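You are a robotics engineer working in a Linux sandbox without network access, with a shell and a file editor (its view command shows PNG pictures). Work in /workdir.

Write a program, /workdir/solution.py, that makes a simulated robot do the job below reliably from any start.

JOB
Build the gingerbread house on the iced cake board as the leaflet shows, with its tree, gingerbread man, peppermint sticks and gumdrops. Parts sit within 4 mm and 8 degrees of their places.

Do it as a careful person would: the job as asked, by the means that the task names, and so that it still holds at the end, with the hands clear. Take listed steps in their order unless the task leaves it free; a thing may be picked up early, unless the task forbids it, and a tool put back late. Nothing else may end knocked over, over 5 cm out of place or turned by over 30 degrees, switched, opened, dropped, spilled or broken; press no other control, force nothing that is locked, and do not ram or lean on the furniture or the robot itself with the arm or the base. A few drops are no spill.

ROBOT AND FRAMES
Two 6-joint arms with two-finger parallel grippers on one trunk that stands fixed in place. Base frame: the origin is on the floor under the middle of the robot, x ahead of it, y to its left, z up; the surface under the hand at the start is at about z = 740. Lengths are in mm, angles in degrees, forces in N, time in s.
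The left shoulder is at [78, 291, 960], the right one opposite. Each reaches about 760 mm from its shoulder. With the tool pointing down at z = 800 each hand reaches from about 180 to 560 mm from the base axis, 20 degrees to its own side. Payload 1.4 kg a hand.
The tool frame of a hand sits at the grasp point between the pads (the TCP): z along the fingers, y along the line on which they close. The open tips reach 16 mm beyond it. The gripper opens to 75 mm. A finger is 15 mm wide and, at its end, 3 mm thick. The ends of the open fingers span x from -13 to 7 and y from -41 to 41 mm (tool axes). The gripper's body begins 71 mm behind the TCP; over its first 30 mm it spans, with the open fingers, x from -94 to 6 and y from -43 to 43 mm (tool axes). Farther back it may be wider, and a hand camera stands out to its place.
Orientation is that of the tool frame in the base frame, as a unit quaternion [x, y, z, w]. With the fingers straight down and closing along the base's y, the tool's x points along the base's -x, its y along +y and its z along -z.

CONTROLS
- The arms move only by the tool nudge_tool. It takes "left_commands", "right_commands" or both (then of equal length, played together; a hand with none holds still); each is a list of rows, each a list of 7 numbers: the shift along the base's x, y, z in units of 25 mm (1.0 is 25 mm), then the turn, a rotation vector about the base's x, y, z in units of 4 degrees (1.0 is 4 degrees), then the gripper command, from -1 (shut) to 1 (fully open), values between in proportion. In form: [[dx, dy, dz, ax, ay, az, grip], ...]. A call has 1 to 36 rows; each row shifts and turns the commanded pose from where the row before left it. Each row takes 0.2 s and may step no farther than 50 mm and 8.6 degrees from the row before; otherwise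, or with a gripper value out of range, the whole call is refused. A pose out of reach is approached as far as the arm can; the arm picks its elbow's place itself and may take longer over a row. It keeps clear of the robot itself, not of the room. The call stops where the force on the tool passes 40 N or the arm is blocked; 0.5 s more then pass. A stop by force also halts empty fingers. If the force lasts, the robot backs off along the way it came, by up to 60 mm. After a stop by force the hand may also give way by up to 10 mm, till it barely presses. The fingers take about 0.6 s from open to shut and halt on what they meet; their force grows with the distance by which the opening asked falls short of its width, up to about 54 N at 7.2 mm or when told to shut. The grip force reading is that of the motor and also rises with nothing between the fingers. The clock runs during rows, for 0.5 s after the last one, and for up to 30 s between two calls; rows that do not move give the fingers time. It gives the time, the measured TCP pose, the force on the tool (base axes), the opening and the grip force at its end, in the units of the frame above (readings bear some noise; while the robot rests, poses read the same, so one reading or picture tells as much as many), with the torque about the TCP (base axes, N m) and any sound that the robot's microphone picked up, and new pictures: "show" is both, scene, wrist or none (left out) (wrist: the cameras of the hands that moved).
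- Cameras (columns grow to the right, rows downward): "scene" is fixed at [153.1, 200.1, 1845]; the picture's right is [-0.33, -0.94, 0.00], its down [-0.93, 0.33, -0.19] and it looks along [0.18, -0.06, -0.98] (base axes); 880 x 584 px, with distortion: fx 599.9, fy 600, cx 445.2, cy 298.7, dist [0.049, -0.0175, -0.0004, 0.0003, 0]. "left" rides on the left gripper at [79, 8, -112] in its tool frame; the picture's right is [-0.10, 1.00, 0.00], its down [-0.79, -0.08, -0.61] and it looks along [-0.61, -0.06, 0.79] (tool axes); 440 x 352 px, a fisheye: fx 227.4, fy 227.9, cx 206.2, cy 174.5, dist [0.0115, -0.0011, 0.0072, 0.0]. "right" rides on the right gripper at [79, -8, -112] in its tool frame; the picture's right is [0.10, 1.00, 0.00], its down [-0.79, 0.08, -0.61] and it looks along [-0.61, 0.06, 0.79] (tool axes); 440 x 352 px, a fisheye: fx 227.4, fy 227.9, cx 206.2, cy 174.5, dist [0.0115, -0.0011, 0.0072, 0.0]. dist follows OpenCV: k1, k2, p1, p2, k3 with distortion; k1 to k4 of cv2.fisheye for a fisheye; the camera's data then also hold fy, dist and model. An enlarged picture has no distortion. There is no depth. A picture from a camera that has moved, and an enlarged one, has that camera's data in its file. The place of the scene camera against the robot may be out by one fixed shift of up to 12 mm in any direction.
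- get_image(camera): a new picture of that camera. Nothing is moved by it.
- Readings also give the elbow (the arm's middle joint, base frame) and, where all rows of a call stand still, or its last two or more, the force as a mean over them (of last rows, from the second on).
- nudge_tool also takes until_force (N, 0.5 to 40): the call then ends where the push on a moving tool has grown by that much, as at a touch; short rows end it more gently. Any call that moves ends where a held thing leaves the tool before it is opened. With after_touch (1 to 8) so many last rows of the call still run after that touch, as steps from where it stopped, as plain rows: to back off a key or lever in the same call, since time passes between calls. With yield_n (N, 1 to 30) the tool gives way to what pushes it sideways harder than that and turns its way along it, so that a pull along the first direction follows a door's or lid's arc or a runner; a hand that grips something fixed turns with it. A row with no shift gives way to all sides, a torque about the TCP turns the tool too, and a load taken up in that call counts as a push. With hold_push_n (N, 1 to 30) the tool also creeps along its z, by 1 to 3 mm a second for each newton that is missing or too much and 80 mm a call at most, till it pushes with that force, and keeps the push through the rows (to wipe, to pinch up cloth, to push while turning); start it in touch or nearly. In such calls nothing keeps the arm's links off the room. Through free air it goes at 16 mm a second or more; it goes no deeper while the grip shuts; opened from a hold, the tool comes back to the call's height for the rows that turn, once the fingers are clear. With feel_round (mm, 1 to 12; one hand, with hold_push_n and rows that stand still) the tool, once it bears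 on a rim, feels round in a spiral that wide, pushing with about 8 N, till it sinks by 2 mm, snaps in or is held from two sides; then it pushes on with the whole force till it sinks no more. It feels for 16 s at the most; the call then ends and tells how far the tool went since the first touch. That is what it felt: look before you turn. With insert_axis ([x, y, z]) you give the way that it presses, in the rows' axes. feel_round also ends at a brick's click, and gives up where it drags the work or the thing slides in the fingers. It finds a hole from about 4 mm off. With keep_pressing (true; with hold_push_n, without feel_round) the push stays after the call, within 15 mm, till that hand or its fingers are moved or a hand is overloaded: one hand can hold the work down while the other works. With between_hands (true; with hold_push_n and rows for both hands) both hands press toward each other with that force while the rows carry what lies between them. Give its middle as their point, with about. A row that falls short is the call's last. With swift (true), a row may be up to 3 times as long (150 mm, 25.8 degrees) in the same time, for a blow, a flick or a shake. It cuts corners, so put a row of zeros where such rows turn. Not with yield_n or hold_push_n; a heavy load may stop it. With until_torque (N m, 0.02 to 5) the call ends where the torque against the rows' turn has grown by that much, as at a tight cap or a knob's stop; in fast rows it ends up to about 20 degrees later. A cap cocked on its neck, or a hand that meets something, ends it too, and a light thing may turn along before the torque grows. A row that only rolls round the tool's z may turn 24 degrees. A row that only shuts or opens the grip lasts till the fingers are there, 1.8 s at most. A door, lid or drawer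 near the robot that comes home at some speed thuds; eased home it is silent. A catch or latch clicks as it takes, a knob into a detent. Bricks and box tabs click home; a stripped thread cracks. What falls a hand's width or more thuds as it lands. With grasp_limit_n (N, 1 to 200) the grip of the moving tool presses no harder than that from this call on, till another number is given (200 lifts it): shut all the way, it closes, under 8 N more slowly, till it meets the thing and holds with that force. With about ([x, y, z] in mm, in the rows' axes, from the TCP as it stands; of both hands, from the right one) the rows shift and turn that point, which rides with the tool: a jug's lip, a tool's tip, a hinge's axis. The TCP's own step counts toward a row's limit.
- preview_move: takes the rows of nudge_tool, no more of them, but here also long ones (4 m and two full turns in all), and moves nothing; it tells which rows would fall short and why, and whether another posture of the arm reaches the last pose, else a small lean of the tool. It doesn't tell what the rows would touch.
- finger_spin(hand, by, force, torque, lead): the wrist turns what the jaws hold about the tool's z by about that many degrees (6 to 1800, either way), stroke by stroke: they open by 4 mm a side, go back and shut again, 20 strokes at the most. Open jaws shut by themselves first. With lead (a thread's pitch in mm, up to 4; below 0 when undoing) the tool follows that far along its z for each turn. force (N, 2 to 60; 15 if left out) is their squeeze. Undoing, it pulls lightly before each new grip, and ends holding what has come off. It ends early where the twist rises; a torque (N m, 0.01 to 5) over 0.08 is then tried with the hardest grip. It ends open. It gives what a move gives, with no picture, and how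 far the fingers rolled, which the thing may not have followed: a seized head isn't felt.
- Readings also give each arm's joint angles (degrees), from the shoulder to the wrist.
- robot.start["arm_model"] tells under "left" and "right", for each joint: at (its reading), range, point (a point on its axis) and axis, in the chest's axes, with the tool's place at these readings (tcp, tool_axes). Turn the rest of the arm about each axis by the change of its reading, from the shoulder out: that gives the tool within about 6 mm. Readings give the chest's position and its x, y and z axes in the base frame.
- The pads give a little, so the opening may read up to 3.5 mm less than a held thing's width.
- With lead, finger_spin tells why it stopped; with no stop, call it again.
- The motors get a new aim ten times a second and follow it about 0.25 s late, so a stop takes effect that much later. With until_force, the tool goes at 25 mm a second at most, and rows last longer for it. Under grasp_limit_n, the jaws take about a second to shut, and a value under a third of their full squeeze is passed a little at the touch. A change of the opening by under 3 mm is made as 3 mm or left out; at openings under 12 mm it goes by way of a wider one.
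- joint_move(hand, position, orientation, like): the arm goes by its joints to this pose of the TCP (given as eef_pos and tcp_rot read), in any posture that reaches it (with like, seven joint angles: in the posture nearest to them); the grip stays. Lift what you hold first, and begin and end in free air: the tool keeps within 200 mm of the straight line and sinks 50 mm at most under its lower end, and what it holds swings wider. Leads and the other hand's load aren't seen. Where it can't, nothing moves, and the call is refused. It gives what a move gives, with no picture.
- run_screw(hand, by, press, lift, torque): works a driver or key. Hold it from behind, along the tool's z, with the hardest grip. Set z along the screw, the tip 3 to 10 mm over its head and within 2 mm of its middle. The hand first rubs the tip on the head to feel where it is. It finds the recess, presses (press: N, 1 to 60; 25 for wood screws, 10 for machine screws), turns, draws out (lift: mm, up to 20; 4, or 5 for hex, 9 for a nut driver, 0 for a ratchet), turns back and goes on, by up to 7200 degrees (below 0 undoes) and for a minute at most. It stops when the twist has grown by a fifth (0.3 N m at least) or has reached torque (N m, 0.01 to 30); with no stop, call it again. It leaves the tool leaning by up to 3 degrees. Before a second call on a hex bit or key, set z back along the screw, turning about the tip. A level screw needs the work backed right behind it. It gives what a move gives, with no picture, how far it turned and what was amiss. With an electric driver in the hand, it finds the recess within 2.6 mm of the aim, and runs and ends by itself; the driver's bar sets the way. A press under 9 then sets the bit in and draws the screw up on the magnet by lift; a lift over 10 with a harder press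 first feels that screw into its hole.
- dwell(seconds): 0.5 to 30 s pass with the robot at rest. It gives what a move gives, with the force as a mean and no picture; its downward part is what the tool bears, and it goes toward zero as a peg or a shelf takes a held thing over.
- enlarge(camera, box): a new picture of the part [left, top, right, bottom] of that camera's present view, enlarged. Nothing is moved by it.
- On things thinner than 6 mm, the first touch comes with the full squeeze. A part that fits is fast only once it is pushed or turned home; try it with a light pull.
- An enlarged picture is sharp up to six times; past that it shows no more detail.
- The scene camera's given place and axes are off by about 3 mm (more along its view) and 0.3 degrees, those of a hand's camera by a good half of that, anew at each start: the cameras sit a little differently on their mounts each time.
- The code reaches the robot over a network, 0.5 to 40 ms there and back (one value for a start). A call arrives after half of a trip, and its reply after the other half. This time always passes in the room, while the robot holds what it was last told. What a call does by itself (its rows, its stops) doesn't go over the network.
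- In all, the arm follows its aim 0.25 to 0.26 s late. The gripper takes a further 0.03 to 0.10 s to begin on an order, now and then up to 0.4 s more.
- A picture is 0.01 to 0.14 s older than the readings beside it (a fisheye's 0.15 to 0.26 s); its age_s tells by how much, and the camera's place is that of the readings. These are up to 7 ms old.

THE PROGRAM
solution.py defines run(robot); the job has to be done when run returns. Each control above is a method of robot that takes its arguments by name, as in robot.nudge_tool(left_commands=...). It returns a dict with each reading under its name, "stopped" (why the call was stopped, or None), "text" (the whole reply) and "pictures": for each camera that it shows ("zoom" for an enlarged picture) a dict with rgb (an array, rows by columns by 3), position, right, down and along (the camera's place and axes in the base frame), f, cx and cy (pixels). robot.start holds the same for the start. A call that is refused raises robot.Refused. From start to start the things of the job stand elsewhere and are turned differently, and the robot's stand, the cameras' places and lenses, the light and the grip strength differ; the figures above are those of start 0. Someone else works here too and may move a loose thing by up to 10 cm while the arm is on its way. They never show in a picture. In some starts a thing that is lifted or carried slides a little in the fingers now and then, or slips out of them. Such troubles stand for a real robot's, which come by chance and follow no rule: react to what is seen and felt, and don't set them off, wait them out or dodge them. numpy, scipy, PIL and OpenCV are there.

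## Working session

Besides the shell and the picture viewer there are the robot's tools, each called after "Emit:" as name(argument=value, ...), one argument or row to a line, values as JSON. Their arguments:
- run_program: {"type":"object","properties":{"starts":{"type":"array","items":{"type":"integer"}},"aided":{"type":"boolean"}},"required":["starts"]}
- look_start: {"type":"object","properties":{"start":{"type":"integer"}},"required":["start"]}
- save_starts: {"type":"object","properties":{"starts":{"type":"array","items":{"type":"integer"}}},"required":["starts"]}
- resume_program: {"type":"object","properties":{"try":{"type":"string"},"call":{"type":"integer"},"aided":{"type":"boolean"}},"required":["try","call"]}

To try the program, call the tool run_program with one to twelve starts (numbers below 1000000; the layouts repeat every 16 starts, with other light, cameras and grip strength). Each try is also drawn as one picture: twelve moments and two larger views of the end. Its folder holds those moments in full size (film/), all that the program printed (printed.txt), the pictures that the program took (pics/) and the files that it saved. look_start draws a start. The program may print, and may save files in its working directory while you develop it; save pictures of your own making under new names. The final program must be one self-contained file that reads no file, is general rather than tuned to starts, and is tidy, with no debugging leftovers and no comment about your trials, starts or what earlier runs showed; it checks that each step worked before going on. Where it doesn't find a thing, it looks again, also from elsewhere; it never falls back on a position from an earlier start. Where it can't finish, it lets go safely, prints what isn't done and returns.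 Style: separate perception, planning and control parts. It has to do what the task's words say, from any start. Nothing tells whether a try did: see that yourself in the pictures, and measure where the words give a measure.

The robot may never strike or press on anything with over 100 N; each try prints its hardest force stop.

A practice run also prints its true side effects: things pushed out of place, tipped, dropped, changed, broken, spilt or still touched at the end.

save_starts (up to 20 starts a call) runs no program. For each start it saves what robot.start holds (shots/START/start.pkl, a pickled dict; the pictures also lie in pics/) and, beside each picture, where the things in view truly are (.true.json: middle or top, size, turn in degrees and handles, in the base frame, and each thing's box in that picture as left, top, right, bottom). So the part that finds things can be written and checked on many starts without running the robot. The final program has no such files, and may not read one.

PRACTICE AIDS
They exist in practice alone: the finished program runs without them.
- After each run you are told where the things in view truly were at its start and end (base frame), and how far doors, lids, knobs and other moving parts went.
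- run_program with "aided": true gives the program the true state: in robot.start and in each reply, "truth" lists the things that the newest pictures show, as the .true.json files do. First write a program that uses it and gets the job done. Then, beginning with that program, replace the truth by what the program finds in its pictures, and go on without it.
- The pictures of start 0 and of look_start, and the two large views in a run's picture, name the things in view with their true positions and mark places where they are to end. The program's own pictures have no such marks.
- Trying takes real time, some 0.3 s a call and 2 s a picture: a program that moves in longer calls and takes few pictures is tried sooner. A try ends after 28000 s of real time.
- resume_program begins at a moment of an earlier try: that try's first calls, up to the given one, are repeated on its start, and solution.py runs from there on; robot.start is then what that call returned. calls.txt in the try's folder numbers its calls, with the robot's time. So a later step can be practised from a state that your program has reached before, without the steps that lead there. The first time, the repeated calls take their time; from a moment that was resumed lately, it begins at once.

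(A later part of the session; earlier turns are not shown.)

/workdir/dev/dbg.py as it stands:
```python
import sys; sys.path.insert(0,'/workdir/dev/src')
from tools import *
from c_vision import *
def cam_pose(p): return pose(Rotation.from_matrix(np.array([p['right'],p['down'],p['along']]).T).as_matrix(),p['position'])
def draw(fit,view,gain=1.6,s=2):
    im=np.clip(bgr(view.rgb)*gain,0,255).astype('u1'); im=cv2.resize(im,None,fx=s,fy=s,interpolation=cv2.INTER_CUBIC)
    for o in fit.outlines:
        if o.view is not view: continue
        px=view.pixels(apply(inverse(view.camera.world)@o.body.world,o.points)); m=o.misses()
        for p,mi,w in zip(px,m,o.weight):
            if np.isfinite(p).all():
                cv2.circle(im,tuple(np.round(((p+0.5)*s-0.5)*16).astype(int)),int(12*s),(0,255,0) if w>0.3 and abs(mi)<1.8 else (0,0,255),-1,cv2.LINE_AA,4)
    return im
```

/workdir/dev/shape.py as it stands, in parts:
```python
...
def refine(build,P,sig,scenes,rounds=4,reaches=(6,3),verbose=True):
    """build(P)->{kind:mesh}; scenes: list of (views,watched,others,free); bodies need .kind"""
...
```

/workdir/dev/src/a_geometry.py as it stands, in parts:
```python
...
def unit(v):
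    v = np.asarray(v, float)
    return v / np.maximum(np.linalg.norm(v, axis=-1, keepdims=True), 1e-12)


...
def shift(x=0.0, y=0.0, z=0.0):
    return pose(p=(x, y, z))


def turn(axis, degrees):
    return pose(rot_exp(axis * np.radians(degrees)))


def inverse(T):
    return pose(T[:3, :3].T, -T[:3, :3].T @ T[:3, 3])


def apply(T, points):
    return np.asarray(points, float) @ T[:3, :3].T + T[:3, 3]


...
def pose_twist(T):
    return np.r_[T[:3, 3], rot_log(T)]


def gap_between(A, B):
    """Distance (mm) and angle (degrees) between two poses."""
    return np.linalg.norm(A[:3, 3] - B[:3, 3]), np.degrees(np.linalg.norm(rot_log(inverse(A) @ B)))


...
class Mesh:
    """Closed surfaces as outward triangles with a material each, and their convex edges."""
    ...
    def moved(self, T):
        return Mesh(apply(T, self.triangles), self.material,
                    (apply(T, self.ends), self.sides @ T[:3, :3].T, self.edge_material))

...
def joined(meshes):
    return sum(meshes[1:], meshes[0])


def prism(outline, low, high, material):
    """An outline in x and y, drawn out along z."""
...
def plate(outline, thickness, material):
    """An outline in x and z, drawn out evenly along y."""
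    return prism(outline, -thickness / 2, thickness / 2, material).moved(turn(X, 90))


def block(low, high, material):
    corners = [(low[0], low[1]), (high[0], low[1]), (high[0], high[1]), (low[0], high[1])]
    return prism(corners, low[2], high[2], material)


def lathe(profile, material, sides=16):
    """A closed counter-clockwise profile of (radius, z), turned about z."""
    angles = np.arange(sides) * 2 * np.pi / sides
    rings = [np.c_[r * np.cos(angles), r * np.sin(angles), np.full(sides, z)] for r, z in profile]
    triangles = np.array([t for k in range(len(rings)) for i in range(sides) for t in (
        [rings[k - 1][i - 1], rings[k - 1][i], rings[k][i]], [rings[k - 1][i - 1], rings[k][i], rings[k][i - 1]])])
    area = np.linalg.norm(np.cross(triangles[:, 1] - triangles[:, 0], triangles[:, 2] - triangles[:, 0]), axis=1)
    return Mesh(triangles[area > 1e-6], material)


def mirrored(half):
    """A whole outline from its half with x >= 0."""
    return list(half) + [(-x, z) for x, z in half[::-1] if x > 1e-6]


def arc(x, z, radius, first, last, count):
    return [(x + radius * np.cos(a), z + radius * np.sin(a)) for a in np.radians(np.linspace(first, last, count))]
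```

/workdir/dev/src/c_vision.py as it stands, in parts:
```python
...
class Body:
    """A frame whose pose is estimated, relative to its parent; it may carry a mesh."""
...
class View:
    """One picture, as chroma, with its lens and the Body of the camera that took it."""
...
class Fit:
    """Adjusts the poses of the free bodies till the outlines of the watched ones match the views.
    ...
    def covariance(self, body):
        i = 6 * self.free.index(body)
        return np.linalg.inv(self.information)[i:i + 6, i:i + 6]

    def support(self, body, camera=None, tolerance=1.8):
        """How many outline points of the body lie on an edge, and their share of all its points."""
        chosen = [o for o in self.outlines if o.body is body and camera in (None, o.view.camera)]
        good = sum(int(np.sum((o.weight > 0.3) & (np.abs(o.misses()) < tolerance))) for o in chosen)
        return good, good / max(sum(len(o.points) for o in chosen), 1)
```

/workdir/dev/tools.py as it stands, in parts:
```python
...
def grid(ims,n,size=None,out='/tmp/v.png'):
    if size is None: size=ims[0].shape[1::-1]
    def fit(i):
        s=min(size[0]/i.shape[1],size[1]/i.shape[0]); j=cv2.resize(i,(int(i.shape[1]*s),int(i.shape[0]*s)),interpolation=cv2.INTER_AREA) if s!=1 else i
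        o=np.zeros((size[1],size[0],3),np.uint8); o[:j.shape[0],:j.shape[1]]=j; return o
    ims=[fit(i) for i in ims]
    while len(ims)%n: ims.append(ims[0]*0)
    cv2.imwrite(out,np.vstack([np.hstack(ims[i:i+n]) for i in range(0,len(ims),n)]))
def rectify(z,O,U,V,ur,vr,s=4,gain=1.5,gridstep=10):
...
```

View /tmp/v.png

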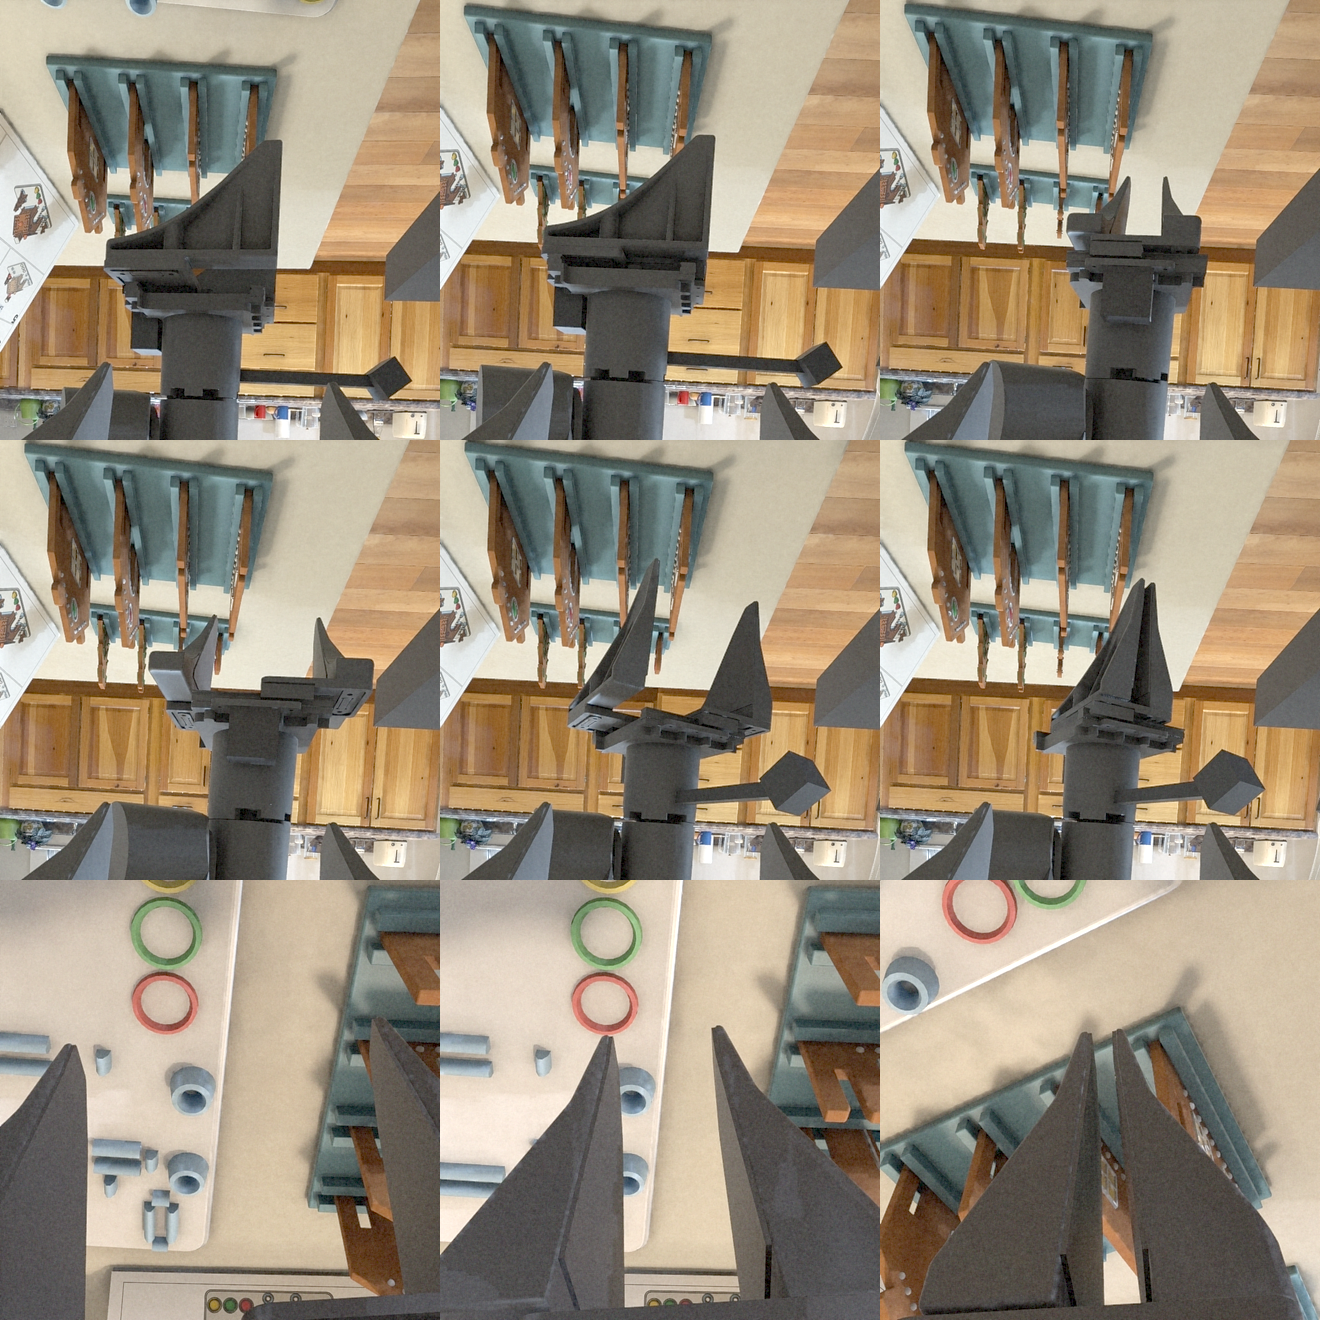

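```bash
cd /workdir/dev; python - <<'E'
import pickle
P=pickle.load(open('partsP.pkl','rb')); print({k:round(float(v),2) for k,v in P.items()})
P=pickle.load(open('/tmp/boardP.pkl','rb')); print({k:round(float(v),2) for k,v in P.items()})
E
cp /tmp/boardP.pkl /workdir/dev/boardP.pkl; cp /tmp/t3.py /workdir/dev/board_fit.py; cp /tmp/t5.py /workdir/dev/calib_fit.py
python - <<'E'
import json
t=json.load(open('/workdir/shots/0/pics/000_scene.true.json')); print(type(t)); 
for x in (t if isinstance(t,list) else t['things'])[:16]: print(x)
E
```

```text
{'t': 6.0, 'wl': 62.0, 'wh': 62.0, 'wsx': 48.22, 'wsw': 4.17, 'wsz': 30.32, 'wc': 1.09, 'wcz': 2.4, 'gw': 57.0, 'ge': 62.82, 'gp': 107.0, 'gsx': 43.29, 'gsw': 4.29, 'gsz': 33.53, 'gc': 1.23, 'gcz': 4.16, 'ta': 35.02, 'tb': 50.1, 'th': 10.03, 'tt': 1.78, 'dw': 15.73, 'dz': 35.82, 'tr0': 26.63, 'tz0': 10.47, 'tr1': 30.71, 'tr2': 16.61, 'tz2': 36.75, 'tr3': 23.65, 'tr4': 12.56, 'tz4': 60.74, 'tr5': 17.65, 'tr6': 9.37, 'tz6': 82.0, 'tsw': 4.19, 'tsz': 40.65, 'tsz2': 42.41, 'tc': 1.36, 'tcz': 2.86, 'tr7': 9.34, 'mh': 10.05, 'mhz': 49.2, 'mn': 10.0, 'maz': 33.21, 'mar': 5.37, 'max_': 17.33, 'mb': 9.97, 'mbz': 24.37, 'mf': 17.59, 'ml': 1.22, 'mlz': 15.99, 'dr': 14.69, 'dh': 35.06, 'ra': 69.51, 'rl': 95.77, 'rb': 35.44, 'rh': 8.0, 'rra': 65.81, 'rrb': 31.93, 'ry0': 3.92, 'ry1': 10.92, 'rrh': 16.96, 'rx': 41.0, 'ry': 66.0, 'kr': 9.95, 'kr2': 9.31, 'kz2': 15.89, 'kr3': 7.46, 'kz3': 21.08, 'kr4': 4.82, 'kz4': 23.41, 'kh': 25.0, 'sx': 9.21, 'sw': 4.35, 'sy': 48.16, 'cx': 15.69, 'cy': 13.3, 'cz': 43.0, 'cn': 11.49, 'cX': 18.0, 'cY': 15.0, 'cZ': 47.0, 'hx': 40.13, 'hy': 19.88, 'hz': 16.67, 'sr': 5.0}
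{'w': 3.54, 'z1': 3.55, 'w2': 2.08, 'z2': 6.85, 'h': 8.63, 'g': 7.12, 'wx1': -70.0, 'wx2': 18.0, 'wy': 25.0, 'wl': 81.3, 'ws': 67.55, 'wsy': 25.03, 'sl': 10.0, 'dx': -47.54, 'dy': -47.68, 'dl': 26.17, 'dsy': -67.0, 'mx': -99.63, 'my': -73.17, 'ml': 28.33, 'ms': 21.43, 'tx': 94.65, 'ty': 45.52, 'ta': 16.93, 'tl': 17.2, 'ts': 31.65, 's1': -54.65, 's2': 4.71, 'sy': -88.52, 'sr0': 12.13, 'sr1': 10.27, 'sh': 12.45, 'sr2': 7.5, 'sr3': 5.44, 'sz3': 10.38, 'r1': 51.73, 'r2': 85.45, 'r3': 119.14, 'ry': -73.19, 'rr0': 15.83, 'rr1': 15.26, 'rr2': 12.83, 'rr3': 11.74, 'rh': 3.6}
<class 'dict'>
{'name': 'iced cake board', 'centre': [421.0, 13.0, 752.0], 'size': [270.0, 210.0, 24.0], 'yaw': 173.0, 'tilt': 0, 'foot_top_z': [740.0, 764.0], 'box': [449, 172, 565, 329]}
{'name': 'gingerbread wall', 'centre': [360.0, 250.0, 779.0], 'size': [124.0, 6.0, 62.0], 'yaw': -95.0, 'tilt': 0, 'foot_top_z': [748.0, 810.0], 'box': [345, 313, 382, 330]}
{'name': 'doorway gable', 'centre': [463.0, 241.0, 801.0], 'size': [114.0, 6.0, 107.0], 'yaw': -95.0, 'tilt': 0, 'foot_top_z': [748.0, 855.0], 'box': [335, 249, 382, 275]}
{'name': 'tree half', 'centre': [487.0, 419.0, 789.0], 'size': [62.0, 6.0, 82.0], 'yaw': -97.0, 'tilt': 0, 'foot_top_z': [748.0, 830.0], 'box': [255, 272, 291, 290]}
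{'name': 'gingerbread roof', 'centre': [351.0, -426.0, 752.0], 'size': [82.0, 132.0, 25.0], 'yaw': -160.0, 'tilt': 0, 'foot_top_z': [740.0, 765.0], 'box': [684, 170, 767, 245]}
{'name': 'gingerbread wall', 'centre': [411.0, 246.0, 779.0], 'size': [124.0, 6.0, 62.0], 'yaw': -95.0, 'tilt': 0, 'foot_top_z': [748.0, 810.0], 'box': [338, 283, 382, 302]}
{'name': 'window gable', 'centre': [515.0, 237.0, 801.0], 'size': [114.0, 6.0, 107.0], 'yaw': -95.0, 'tilt': 0, 'foot_top_z': [748.0, 855.0], 'box': [328, 219, 387, 249]}
{'name': 'tree half', 'centre': [539.0, 412.0, 789.0], 'size': [62.0, 6.0, 82.0], 'yaw': -97.0, 'tilt': 0, 'foot_top_z': [748.0, 830.0], 'box': [251, 244, 286, 263]}
{'name': 'gingerbread roof', 'centre': [395.0, -206.0, 752.0], 'size': [82.0, 132.0, 25.0], 'yaw': 1.0, 'tilt': 0, 'foot_top_z': [740.0, 765.0], 'box': [567, 193, 649, 255]}
{'name': 'gingerbread door cookie', 'centre': [384.0, 432.0, 773.0], 'size': [30.0, 6.0, 50.0], 'yaw': -97.0, 'tilt': 0, 'foot_top_z': [748.0, 798.0], 'box': [270, 334, 292, 344]}
{'name': 'gingerbread man', 'centre': [436.0, 426.0, 778.0], 'size': [45.0, 6.0, 60.0], 'yaw': -97.0, 'tilt': 0, 'foot_top_z': [748.0, 808.0], 'box': [262, 304, 289, 316]}
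{'name': 'gingerbread chimney', 'centre': [479.0, -453.0, 763.0], 'size': [36.0, 30.0, 47.0], 'yaw': -34.0, 'tilt': 0, 'foot_top_z': [740.0, 787.0], 'box': [702, 123, 730, 153]}
{'name': 'peppermint stick', 'centre': [478.0, -202.0, 775.0], 'size': [10.0, 10.0, 62.0], 'yaw': -91.0, 'tilt': 0, 'foot_top_z': [744.0, 806.0], 'box': [588, 170, 599, 186]}
{'name': 'peppermint stick', 'centre': [478.0, -242.0, 775.0], 'size': [10.0, 10.0, 62.0], 'yaw': -91.0, 'tilt': 0, 'foot_top_z': [744.0, 806.0], 'box': [607, 163, 621, 180]}
{'name': 'red gumdrop', 'centre': [288.0, -185.0, 750.0], 'size': [21.0, 21.0, 19.0], 'yaw': -28.0, 'tilt': 0, 'foot_top_z': [740.0, 759.0], 'box': [613, 273, 625, 286]}
{'name': 'green gumdrop', 'centre': [467.0, -304.0, 750.0], 'size': [21.0, 21.0, 19.0], 'yaw': -119.0, 'tilt': 0, 'foot_top_z': [740.0, 759.0], 'box': [635, 167, 648, 179]}
```

```bash
cd /workdir/dev; cat > src/b_kit.py <<'E'
from a_geometry import *

# ======================================================================================
# The kit: colours, shapes, and the places that the leaflet gives the parts
# ======================================================================================

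TABLE, ICING, BLUE, BROWN, TEAL, RED, GREEN, YELLOW, ORANGE, WOOD, CANDY, SNOW, HAND, UNSURE = range(14)
# ln(red / green), ln(green / blue) and a faint part of the log brightness; only differences count.
CHROMA = np.array([(0.15, 0.36, 0), (0.15, 0.18, 0), (-0.12, 0.0, 0), (0.62, 0.62, 0), (-0.3, 0.0, 0),
                   (1.0, 0.15, 0), (-0.45, 0.6, 0), (0.25, 1.0, 0), (0.9, 1.0, 0), (0.3, 0.5, 0),
                   (0.5, 0.15, 0), (0.12, 0.15, 0), (0.0, 0.0, 0), (0.0, 0.0, 0)])
TRACKED = ~np.isin(np.arange(14), (TABLE, HAND, UNSURE, ICING))
DARK_LEVEL = 5.0
LEAST_STEP = 0.17
EDGE_NOISE = 2.0
FISHEYE_RADIUS = 235

TABLE_Z = 740.0
BOARD_THICKNESS = 12.0
COOKIE = 6.0

# Places on the board, from the middle of its top; the house's front faces -y.
HOUSE = np.array([-25.6, 24.6])
WALL_SPACING, GABLE_SPACING = 86.7, 96.4
DOOR_PLACE, MAN_PLACE, TREE_PLACE = (-46.8, -46.9), (-98.1, -72.1), (93.2, 44.8)
SOCKETS = (-53.8, -87.2), (4.6, -87.2)
RINGS = {RED: (51.0, -72.1), GREEN: (84.2, -72.1), YELLOW: (117.4, -72.1)}
BEAD_HEIGHT = 8.5
GABLE_PEAK, GABLE_EAVES = np.array([0.0, 107.0]), np.array([57.0, 62.8])
RACK_SLOTS, RACK_FLOOR = (-78, -26, 26, 78), 8.0


def bead(x, y, length, yaw):
    section = mirrored([(3.5, 0), (3.5, 3.5), (2.05, 6.75), (0, BEAD_HEIGHT)])
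    return plate(section, length, BLUE).moved(shift(x, y) @ turn(Z, yaw + 90))


def board_pieces():
    """The icing on the board, piece by piece, and last the board itself."""
    pair, beads = (-7, 7), []
    for x in HOUSE[0] + np.array([-0.5, 0.5]) * WALL_SPACING:
        beads += [(x + s, HOUSE[1], 80, 90) for s in pair] + [(x, HOUSE[1] + s, 9.9, 0) for s in (-66.5, 66.5)]
    x, y = DOOR_PLACE
    beads += [(x + s, y, 25.8, 90) for s in pair] + [(x, y - 19.1, 9.9, 0)]
    x, y = MAN_PLACE
    beads += [(x, y + s, 28, 0) for s in pair] + [(x + s, y, 9.9, 90) for s in (-21.1, 21.1)]
    x, y = TREE_PLACE
    beads += [(x + a, y + s, 17, 0) for a in (-16.7, 16.7) for s in pair] + [(x + s, y, 9.9, 90) for s in (-31.2, 31.2)]
    socket = lathe([(12, 0), (10.1, 12.2), (7.4, 12.2), (5.5, 10), (5.5, 0)], BLUE)
    pieces = [bead(*b) for b in beads] + [socket.moved(shift(*place)) for place in SOCKETS]
    pieces += [lathe([(15.6, 0), (15, 3.5), (12.6, 3.5), (11.6, 0)], colour, 20).moved(shift(*place))
               for colour, place in RINGS.items()]
    corners = [p for (sx, sy), a in zip(((1, 1), (-1, 1), (-1, -1), (1, -1)), (0, 90, 180, 270))
               for p in arc(121 * sx, 91 * sy, 14, a, a + 90, 4)]
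    return pieces + [prism(corners, -BOARD_THICKNESS, 0, ICING)]


def gable_half():
    down = unit(GABLE_EAVES - GABLE_PEAK)
    up = np.array([-down[1], down[0]])
    tab = [GABLE_PEAK + s * down + h * up for s, h in ((50.1, 0), (50.1, 6), (48.3, 10), (36.8, 10), (35, 6), (35, 0))]
    slot = [(37.8, 0), (39, 4), (39, 33.5), (47.6, 33.5), (47.6, 4), (48.8, 0)]
    return slot + [(57, 0), *map(tuple, [GABLE_EAVES, *tab, GABLE_PEAK])]


def dome(colour):
    return lathe([(0, 0), (10, 0), (9.3, 9.9), (7.5, 15.1), (4.8, 17.4), (0, 19)], colour)


def rack(half_width):
    rails = [block((3.6 - half_width, y + s - 3.5, RACK_FLOOR), (half_width - 3.6, y + s + 3.5, 17), TEAL)
             for y in RACK_SLOTS for s in (-7.4, 7.4)]
    return joined([block((-half_width, -95.8, 0), (half_width, 95.8, RACK_FLOOR), TEAL), *rails])


def make_shapes():
    """Every shape stands on its own z = 0; flat cookies lie in their x and z."""
    tree = [(26.6, 0), (26.6, 10.5), (30.7, 10.5), (16.6, 36.7), (23.6, 36.7), (12.6, 60.7), (17.6, 60.7), (9.3, 82)]
    halves = {
        "wall": [(62, 0), (62, 62), (53.5, 62), (52.4, 59.5), (52.4, 30.5), (44, 30.5), (44, 59.5), (42.9, 62)],
        "window gable": gable_half(),
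        "doorway gable": arc(0, 35.8, 15.7, 75, 0, 6) + [(15.7, 0)] + gable_half(),
        "door": [(14.9, 0)] + arc(0, 35.1, 14.9, 0, 90, 5),
        "man": [(0, 16), (1.2, 0), (17.3, 0), (10, 24.4), (10, 27.8)] + arc(17.3, 33.2, 5.4, -90, 90, 5)
        + arc(0, 49.5, 10.1, -50, 90, 6),
        "lower tree half": tree + [(5.5, 82), (4.2, 79.1), (4.2, 40.7)],
        "upper tree half": [(4.2, 42.4), (4.2, 2.9), (5.5, 0)] + tree}
    shapes = {name: plate(mirrored(half), COOKIE, BROWN) for name, half in halves.items()}
    slots = [(x, 48.2 * end + y) for end in (1, -1) for x, y in ((0, 4.3), (9.2, 4.3), (9.2, -4.3), (0, -4.3))]
    half_roof = prism([(0, -66), (41, -66), (41, 66), (0, 66), *slots], 0, COOKIE, BROWN)
    shapes["roof"] = half_roof + half_roof.moved(turn(Z, 180)) + dome(ORANGE).moved(shift(z=COOKIE))
    shapes["chimney"] = plate(mirrored([(0, 11.8), (15.7, 0), (15.7, 43)]), 26.4, BROWN) \
        + block((-18, -15, 43), (18, 15, 47), SNOW)
    shapes["stick"] = lathe([(0, 0), (5, 0), (5, 62), (0, 62)], CANDY, 12)
    shapes["stick holder"] = block((-40, -20, 0), (40, 20, 16.7), WOOD)
    shapes.update({"red gumdrop": dome(RED), "green gumdrop": dome(GREEN), "yellow gumdrop": dome(YELLOW),
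                   "wide rack": rack(69.5), "narrow rack": rack(35.4), "board": joined(board_pieces())})
    return shapes


SHAPES = make_shapes()
E
cat > truth.py <<'E'
from dbg import *
NAMES={1:'wall',5:'wall',2:'doorway gable',6:'window gable',3:'lower tree half',7:'upper tree half',9:'door',10:'man',4:'roof',8:'roof',11:'chimney',14:'red gumdrop',15:'green gumdrop'}
def layout(s):
    return json.load(open(f'/workdir/shots/{s%16}/pics/000_scene.true.json'))['things']
def truth_world(t):
    Pz=lambda x: shift(*x['centre'][:2],x['foot_top_z'][0])@turn(Z,x['yaw'])
    B={}
    def mk(name,kind,T,parent=None):
        b=Body(name,T,SHAPES[kind],parent); b.kind=kind; B[name]=b; return b
    mk('board','board',shift(0,0,BOARD_THICKNESS)@Pz(t[0]))
    for r,ids in (('wide rack',(1,5,2,6)),('narrow rack',(9,10,3,7))):
        c=np.array([t[i]['centre'][:2] for i in ids]); d=c[3]-c[0]
        R=mk(r,r,shift(*c.mean(0),740)@turn(Z,np.degrees(np.arctan2(d[1],d[0]))-90))
        for i,y in zip(ids,RACK_SLOTS): mk(NAMES[i]+(' 2' if i==5 else ''),NAMES[i],shift(0,y,8),R)
    for i in (4,8,11,14,15): mk(NAMES[i]+(' 2' if i==8 else ''),NAMES[i],Pz(t[i]))
    H=mk('stick holder','stick holder',shift(*(np.array(t[12]['centre'][:2])+t[13]['centre'][:2])/2,740)@turn(Z,t[12]['yaw']))
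    mk('stick','stick',shift(-20,0,4),H); mk('stick 2','stick',shift(20,0,4),H)
    return B
E
cat > /tmp/a.py <<'E'
import sys; sys.path.insert(0,'/workdir/dev')
from truth import *
from base0 import pose as rpose
o=pickle.load(open('/workdir/runs/009_start0/hand.pkl','rb'))
B=truth_world(layout(0)); allb=list(B.values())
st=pickle.load(open('/workdir/shots/0/start.pkl','rb'))
W=[B[k] for k in ('board','wide rack','narrow rack','wall','wall 2','doorway gable','window gable')]
ims=[]
for i,plane in ((0,'y'),(1,'y'),(3,'x'),(2,'x')):
    x=o[i]; cr=Body('c',cam_pose(x['z'])); cl=Body('c',cam_pose(x['own']))
    f=Fit([View(x['p'],cr)],W,allb,{cr:(8,8,8,4,4,4)},(20,14,10,7,5,3)); f=Fit([View(x['p'],cr),View(x['z'],cr)],W,allb,{cr:(8,8,8,4,4,4)},(8,5,3))
    g=Fit([View(x['own'],cl)],W,allb,{cl:(8,8,8,4,4,4)},(20,14,10,7,5,3)); g=Fit([View(x['own'],cl),View(x['oz'],cl)],W,allb,{cl:(8,8,8,4,4,4)},(8,5,3))
    print([f.support(w) for w in W[:2]],[g.support(w) for w in W[:2]],gap_between(cr.local,cam_pose(x['z'])),gap_between(cl.local,cam_pose(x['own'])))
    tool=cl.local@inverse(cam_pose(x['own']))@rpose(x['r'],'left'); print(apply(inverse(tool),cr.local[:3,3]))
    z=dict(x['z']); z.update(position=cr.local[:3,3],right=cr.local[:3,0],down=cr.local[:3,1],along=cr.local[:3,2])
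    z['rgb']=np.clip((z['rgb']/255.)**0.6*300,0,255).astype('u1')
    if plane=='y': ims.append(rectify(z,apply(tool,[0,0 if i==0 else -15,0]),tool[:3,0],tool[:3,2],(-120,110),(-180,30),3,1))
    else: ims.append(rectify(z,apply(tool,[-85 if i==3 else 0,0,0]),tool[:3,1],tool[:3,2],(-115,115),(-180,30),3,1))
grid(ims,2)
E
python /tmp/a.py
```

```text
[(5, 0.4166666666666667), (160, 0.8040201005025126)] [(579, 0.8935185185185185), (136, 0.6476190476190476)] (np.float64(6.418269377710667), np.float64(4.0273633582225905)) (np.float64(6.814581577879144), np.float64(3.418356661664697))
[  -4.89187657 -300.14435727 -153.05073006]
[(0, 0.0), (156, 0.8432432432432433)] [(467, 0.7331240188383046), (109, 0.5240384615384616)] (np.float64(2.9971657659509146), np.float64(3.745821849859769)) (np.float64(6.6129021694571914), np.float64(3.166922667497656))
[  -6.5448272  -290.50850023 -152.84555153]
[(0, 0.0), (156, 0.8715083798882681)] [(573, 0.925686591276252), (37, 0.4625)] (np.float64(3.5394367917020717), np.float64(3.779768624729057)) (np.float64(10.801414920753453), np.float64(3.5158096401137366))
[-332.46386651   -0.86702064 -153.95708179]
[(0, 0.0), (160, 0.8839779005524862)] [(373, 0.5958466453674122), (47, 0.5595238095238095)] (np.float64(4.010086614721432), np.float64(3.813065653069714)) (np.float64(12.91043665052793), np.float64(5.039191001260041))
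[-332.28946837  -15.36980463 -155.32449386]
```

View /tmp/v.png

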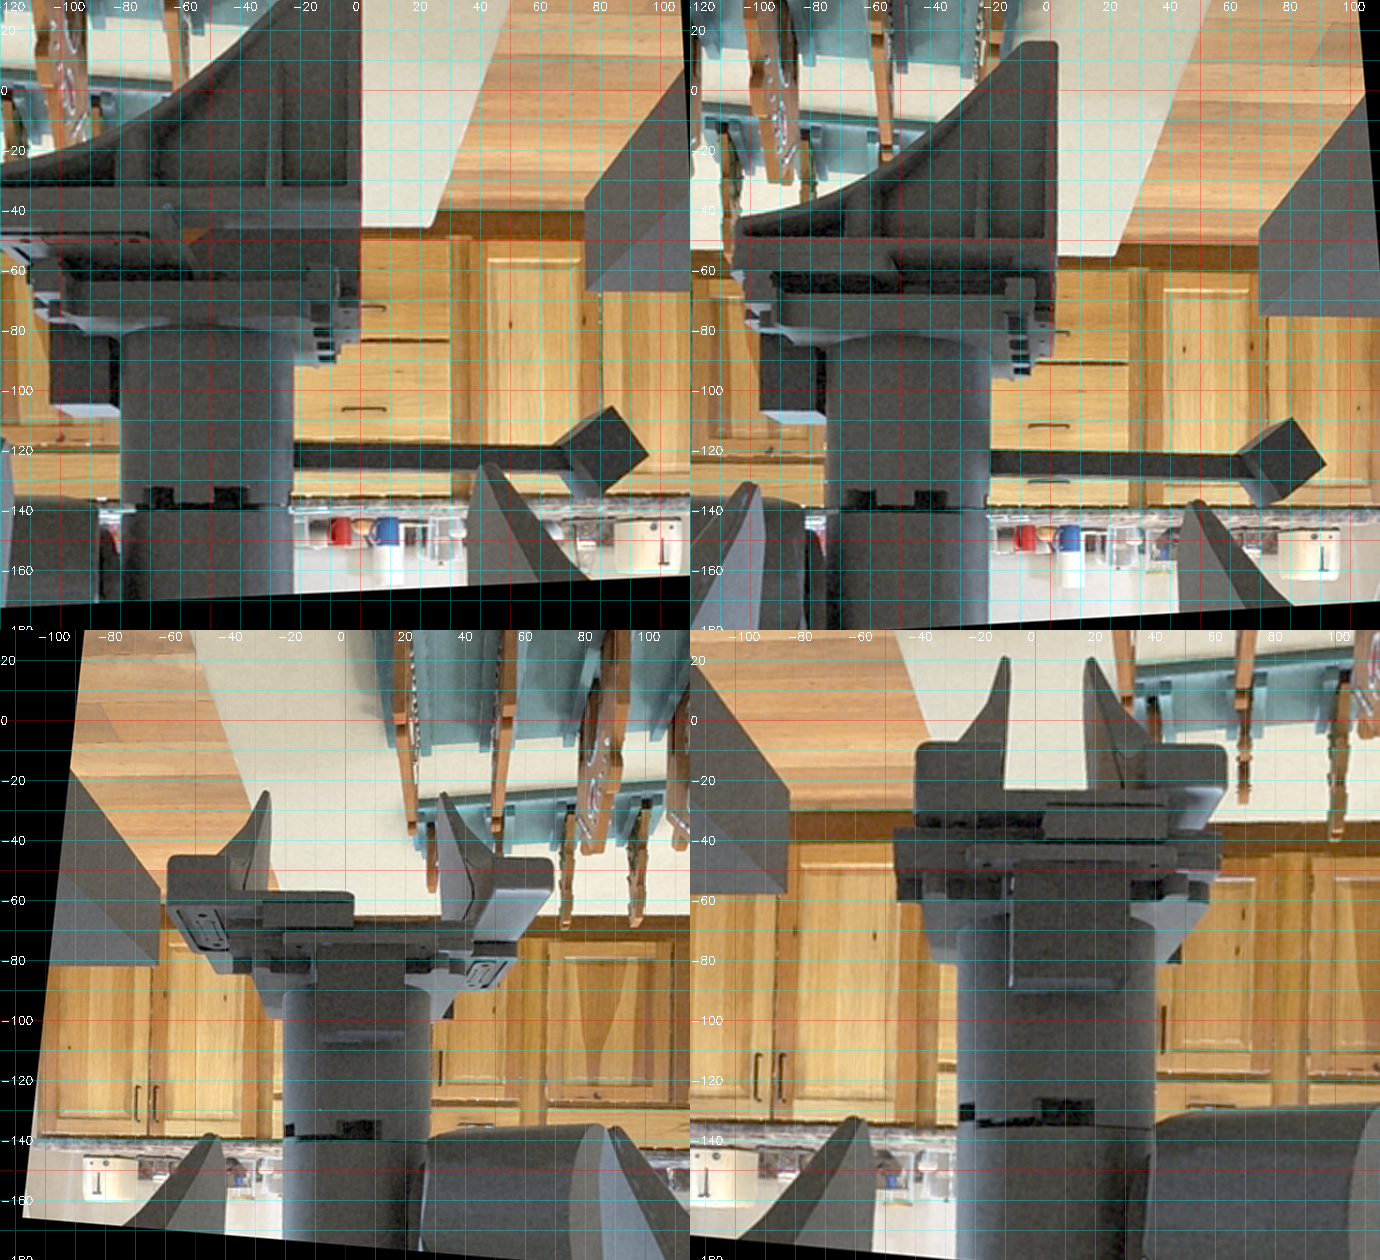

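```bash
cd /workdir/dev; python - <<'E'
import re
s=open('src/a_geometry.py').read()
s=s.replace('''def lathe(''','''def loft(levels, material):
    """A solid through rectangles (z, x0, x1, y0, y1), from the lowest up."""
    rings = [np.array([(x0, y0, z), (x1, y0, z), (x1, y1, z), (x0, y1, z)], float) for z, x0, x1, y0, y1 in levels]
    quads = [rings[0][::-1], rings[-1]] + [np.array([a[i - 1], a[i], b[i], b[i - 1]])
                                           for a, b in zip(rings, rings[1:]) for i in range(4)]
    return Mesh([quad[half] for quad in quads for half in ([0, 1, 2], [0, 2, 3])], material)


def lathe(''')
open('src/a_geometry.py','w').write(s)
s=open('src/b_kit.py').read()
s=s.replace("(0.12, 0.15, 0), (0.0, 0.0, 0), (0.0, 0.0, 0)])","(0.12, 0.15, 0), (0.0, 0.0, -1.0), (0.0, 0.0, 0)])").replace("(TABLE, HAND, UNSURE, ICING)","(TABLE, UNSURE, ICING)")
open('src/b_kit.py','w').write(s)
E
cat > /tmp/a.py <<'E'
import sys; sys.path.insert(0,'/workdir/dev')
from truth import *
from shape import refine
from base0 import pose as rpose
ZS=(-62,-50,-42,-32,-20,-8,4,14,16)
P={}
for z,x,t in zip(ZS,(-92,-92,-76,-50,-34,-22,-13,-7,-6),(28,28,26,20,13,8,5,3,2.5)): P[f'x{z}']=x; P[f't{z}']=t
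P.update(front=7,tip=16,inner=0)
def build(P):
    L=[(z if z<14 else z-16+P['tip'],P[f'x{z}'],P['front'],P['inner'],P[f't{z}']) for z in ZS]
    return {'fp':loft(L,HAND),'fm':loft([(z,a,b,-d,-c) for z,a,b,c,d in L],HAND)}
M=build(P); scenes=[]
def scene(pics,r,h,gaps=None):
    tool=Body('t',rpose(r,h)); body=Body('b',np.eye(4),block((-97,-43,-96),(7,43,-60),UNSURE),tool)
    cam=Body('c',inverse(tool.local)@cam_pose(pics[0]),None,tool)
    g=r[h+'_finger_gap']; F=[]
    for k,s in (('fp',1),('fm',-1)):
        b=Body(k,shift(y=s*g/2),M[k],tool); b.kind=k; F.append(b)
    return [View(p,cam) for p in pics],F,[body],{cam:(1.5,1.5,1.5,.2,.2,.2)}
o=pickle.load(open('/workdir/runs/009_start0/hand.pkl','rb'))
for x in o[:6]: scenes.append(scene([x['oz'],x['own']],x['r'],'left'))
v,t=pickle.load(open('../runs/006_start1/views.pkl','rb'))
for x in v: scenes.append(scene([x['p']]+x['zs'],x['r'],x['h']))
for s in range(16):
    st=pickle.load(open(f'/workdir/shots/{s}/start.pkl','rb'))
    for h in ('left','right'): scenes.append(scene([st['pictures'][h]],st,h))
P,fits=refine(build,P,{'*':4,'front':0.2,'tip':0.2,'inner':.3},scenes,6,reaches=(10,5,3))
for i in (0,1,2,3,5,6,7,8,9,10,11,12,13,14,15): f=fits[i]; print(np.round(pose_twist(inverse(f.start[0])@f.free[0].local)*[1,1,1,57,57,57],2),f.support(scenes[i][1][0]),np.sqrt(np.diag(f.covariance(f.free[0])))[:3].round(2))
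grid([draw(fits[i],scenes[i][0][0],2.2,1) for i in (0,1,5,6,10,11)],3,(440,440))
pickle.dump(P,open('fingerP.pkl','wb'))
E
python /tmp/a.py
```

```text
0 median miss 0.741 3516 step 3.85
1 median miss 0.43 4106 step 7.3
2 median miss 0.334 4531 step 2.06
3 median miss 0.306 4891 step 1.92
4 median miss 0.284 5161 step 0.53
5 median miss 0.262 5151 step 0.18
x-62=-91.85(±4.0) t-62=28.24(±0.2) x-50=-92.00(±4.0) t-50=24.05(±0.2) x-42=-76.00(±4.0) t-42=21.15(±0.2) x-32=-38.80(±0.8) t-32=16.90(±0.2) x-20=-30.12(±0.4) t-20=11.73(±0.2) x-8=-22.55(±0.4) t-8=7.18 x4=-14.65(±0.4) t4=5.12 x14=-5.40(±0.4) t14=3.21 x16=-3.45(±0.7) t16=2.75(±0.2) front=7.04(±0.2) tip=16.34(±0.2) inner=0.09
[-0.    0.13 -0.01 -0.01  0.01  0.06] (24, 0.19672131147540983) [0.5  0.48 0.47]
[-0.06  0.02  0.29 -0.04  0.02  0.02] (96, 0.6620689655172414) [0.38 0.36 0.75]
[-0.1  -0.02  0.35 -0.05  0.04  0.02] (119, 0.815068493150685) [0.37 0.34 0.7 ]
[ 0.    0.03  0.08 -0.02 -0.   -0.  ] (106, 0.8833333333333333) [0.5  0.46 0.27]
[-0.24  0.01  0.5  -0.    0.08  0.01] (94, 0.6025641025641025) [0.35 0.42 1.35]
[ 0.03  0.02  0.08 -0.02 -0.01 -0.01] (138, 0.8734177215189873) [0.46 0.36 0.17]
[-0.08  0.38 -0.26  0.05  0.01 -0.12] (145, 0.9006211180124224) [0.46 0.35 0.25]
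[ 0.11  0.06  0.09 -0.   -0.04 -0.  ] (141, 0.8924050632911392) [0.46 0.36 0.17]
[-0.   -0.07  0.07 -0.07  0.    0.08] (121, 0.7515527950310559) [0.47 0.38 0.18]
[ 0.02  0.07  0.09 -0.   -0.    0.  ] (33, 0.6226415094339622) [0.52 0.48 0.48]
[-0.04  0.04  0.18 -0.01  0.01  0.01] (43, 0.8269230769230769) [0.51 0.47 0.55]
[-0.06  0.03  0.19 -0.01 -0.   -0.01] (36, 0.6792452830188679) [0.54 0.48 0.73]
[-0.06  0.09  0.09 -0.01  0.02  0.04] (45, 0.8653846153846154) [0.52 0.47 0.5 ]
[ 0.01  0.1   0.09 -0.   -0.    0.01] (46, 0.8363636363636363) [0.51 0.45 0.49]
[-0.05  0.12  0.04 -0.01  0.02  0.06] (44, 0.8627450980392157) [0.52 0.47 0.49]
```

View /tmp/v.png

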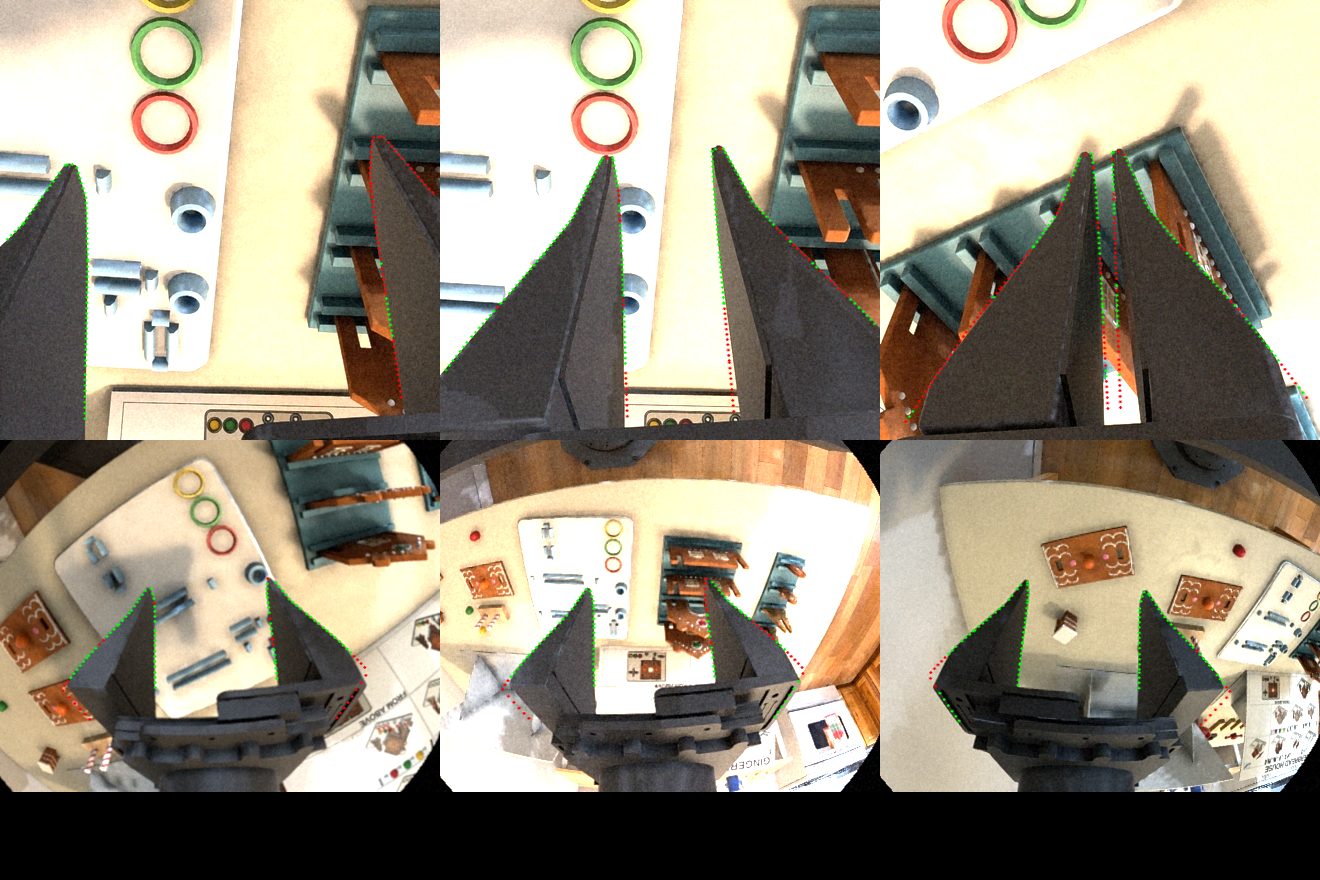

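```bash
cd /workdir/dev; sed -i 's/^P,fits=refine/N=[list(s[3])[0].local.copy() for s in scenes]\nP,fits=refine/; s/^for i in (0,1,2.*$/E=np.array([pose_twist(inverse(n)@f.free[0].local)*[1,1,1,57,57,57] for n,f in zip(N,fits)]); print(E[:14].round(2)); print(E[10:].mean(0),E[10:].std(0))/' /tmp/a.py; python /tmp/a.py | tail -18
```

```text
4 median miss 0.284 5161 step 0.53
5 median miss 0.262 5151 step 0.18
x-62=-91.85(±4.0) t-62=28.24(±0.2) x-50=-92.00(±4.0) t-50=24.05(±0.2) x-42=-76.00(±4.0) t-42=21.15(±0.2) x-32=-38.80(±0.8) t-32=16.90(±0.2) x-20=-30.12(±0.4) t-20=11.73(±0.2) x-8=-22.55(±0.4) t-8=7.18 x4=-14.65(±0.4) t4=5.12 x14=-5.40(±0.4) t14=3.21 x16=-3.45(±0.7) t16=2.75(±0.2) front=7.04(±0.2) tip=16.34(±0.2) inner=0.09
[[-0.45 -3.18  0.06  0.01  0.07  0.38]
 [-0.86 -2.84  3.27 -0.12 -0.03 -0.05]
 [-1.82 -2.56  3.17 -0.13  0.04 -0.02]
 [-1.47 -1.56  1.93 -0.04 -0.02  0.14]
 [-0.85 -2.11  2.52 -0.07  0.03  0.38]
 [-1.24 -1.78  1.32 -0.01  0.22 -0.18]
 [-1.36 -1.75  6.07 -0.02 -0.07 -0.19]
 [-2.53 -3.59  3.88  0.26 -0.14 -0.58]
 [-1.44 -2.9   4.72  0.05 -0.15  0.44]
 [-3.9  -2.45  6.3  -0.21 -0.12  0.37]
 [-0.76 -2.48  3.55  0.09 -0.02  0.06]
 [ 0.44 -4.57  2.78  0.16  0.04  0.  ]
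 [-1.79 -0.99  2.23  0.   -0.05  0.08]
 [ 1.08 -0.93  2.38  0.02  0.11  0.12]]
[ 0.30960073 -2.57430688  2.07741334  0.08176468  0.02576626  0.02284451] [1.13135514 1.18405164 1.59555552 0.05687312 0.06718225 0.06457424]
```

```bash
cd /workdir/dev; python - <<'E'
s=open('/tmp/a.py').read()
s=s.replace("ZS=(-62,-50,-42,-32,-20,-8,4,14,16)","ZS=(-62,-53,-35,-23,-11,1,11,13)").replace("(-92,-92,-76,-50,-34,-22,-13,-7,-6),(28,28,26,20,13,8,5,3,2.5)","(-40,-40,-39.6,-31,-23.3,-15.4,-6.2,-4.3),(24,24,16.9,11.7,7.2,5.1,3.2,2.7)")
s=s.replace("front=7,tip=16","front=6.2,tip=13").replace("z if z<14 else z-16+P['tip']","z if z<10 else z-13+P['tip']")
s=s.replace("(7,43,-60)","(6,43,-62)")
open('/tmp/a.py','w').write(s)
E
python /tmp/a.py | tail -17; cp /tmp/a.py finger_fit.py
```

```text
5 median miss 0.249 5226 step 0.17
x-62=-39.71(±4.0) t-62=24.39(±0.2) x-53=-40.00(±4.0) t-53=23.92(±0.2) x-35=-38.98(±0.8) t-35=16.65 x-23=-30.98(±0.4) t-23=11.41(±0.2) x-11=-23.37(±0.4) t-11=6.94 x1=-15.47(±0.4) t1=4.89 x11=-6.29(±0.4) t11=3.01 x13=-4.26(±0.7) t13=2.52(±0.2) front=6.23(±0.2) tip=13.29(±0.2) inner=-0.02
[[-0.31 -0.57 -1.45 -0.    0.06  0.46]
 [-0.83  0.05  2.5   0.   -0.    0.05]
 [-1.86  0.18  2.56 -0.05  0.1   0.  ]
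 [-1.27  0.7   0.51 -0.15 -0.06  0.15]
 [-0.67  0.15  1.09 -0.18  0.    0.38]
 [-1.29  0.2   3.39 -0.06  0.28  0.02]
 [-1.11  0.99  4.66  0.06 -0.13 -0.17]
 [-2.73 -0.48  2.24  0.43 -0.03 -0.72]
 [-1.02 -0.12  3.3   0.14 -0.27  0.47]
 [-3.65 -0.01  4.81 -0.26 -0.18  0.38]
 [-0.59 -0.14  2.5   0.02 -0.03  0.03]
 [ 0.25 -1.93  1.09  0.08  0.06  0.04]
 [-1.62 -0.    5.97  0.13 -0.05  0.12]
 [ 0.87  1.69  0.89 -0.02  0.15  0.18]]
[ 0.3275027  -0.15248643  1.12322168  0.05445116  0.0358254   0.05186483] [1.0562331  1.02293106 2.18196171 0.03687779 0.08412388 0.10696613]
```

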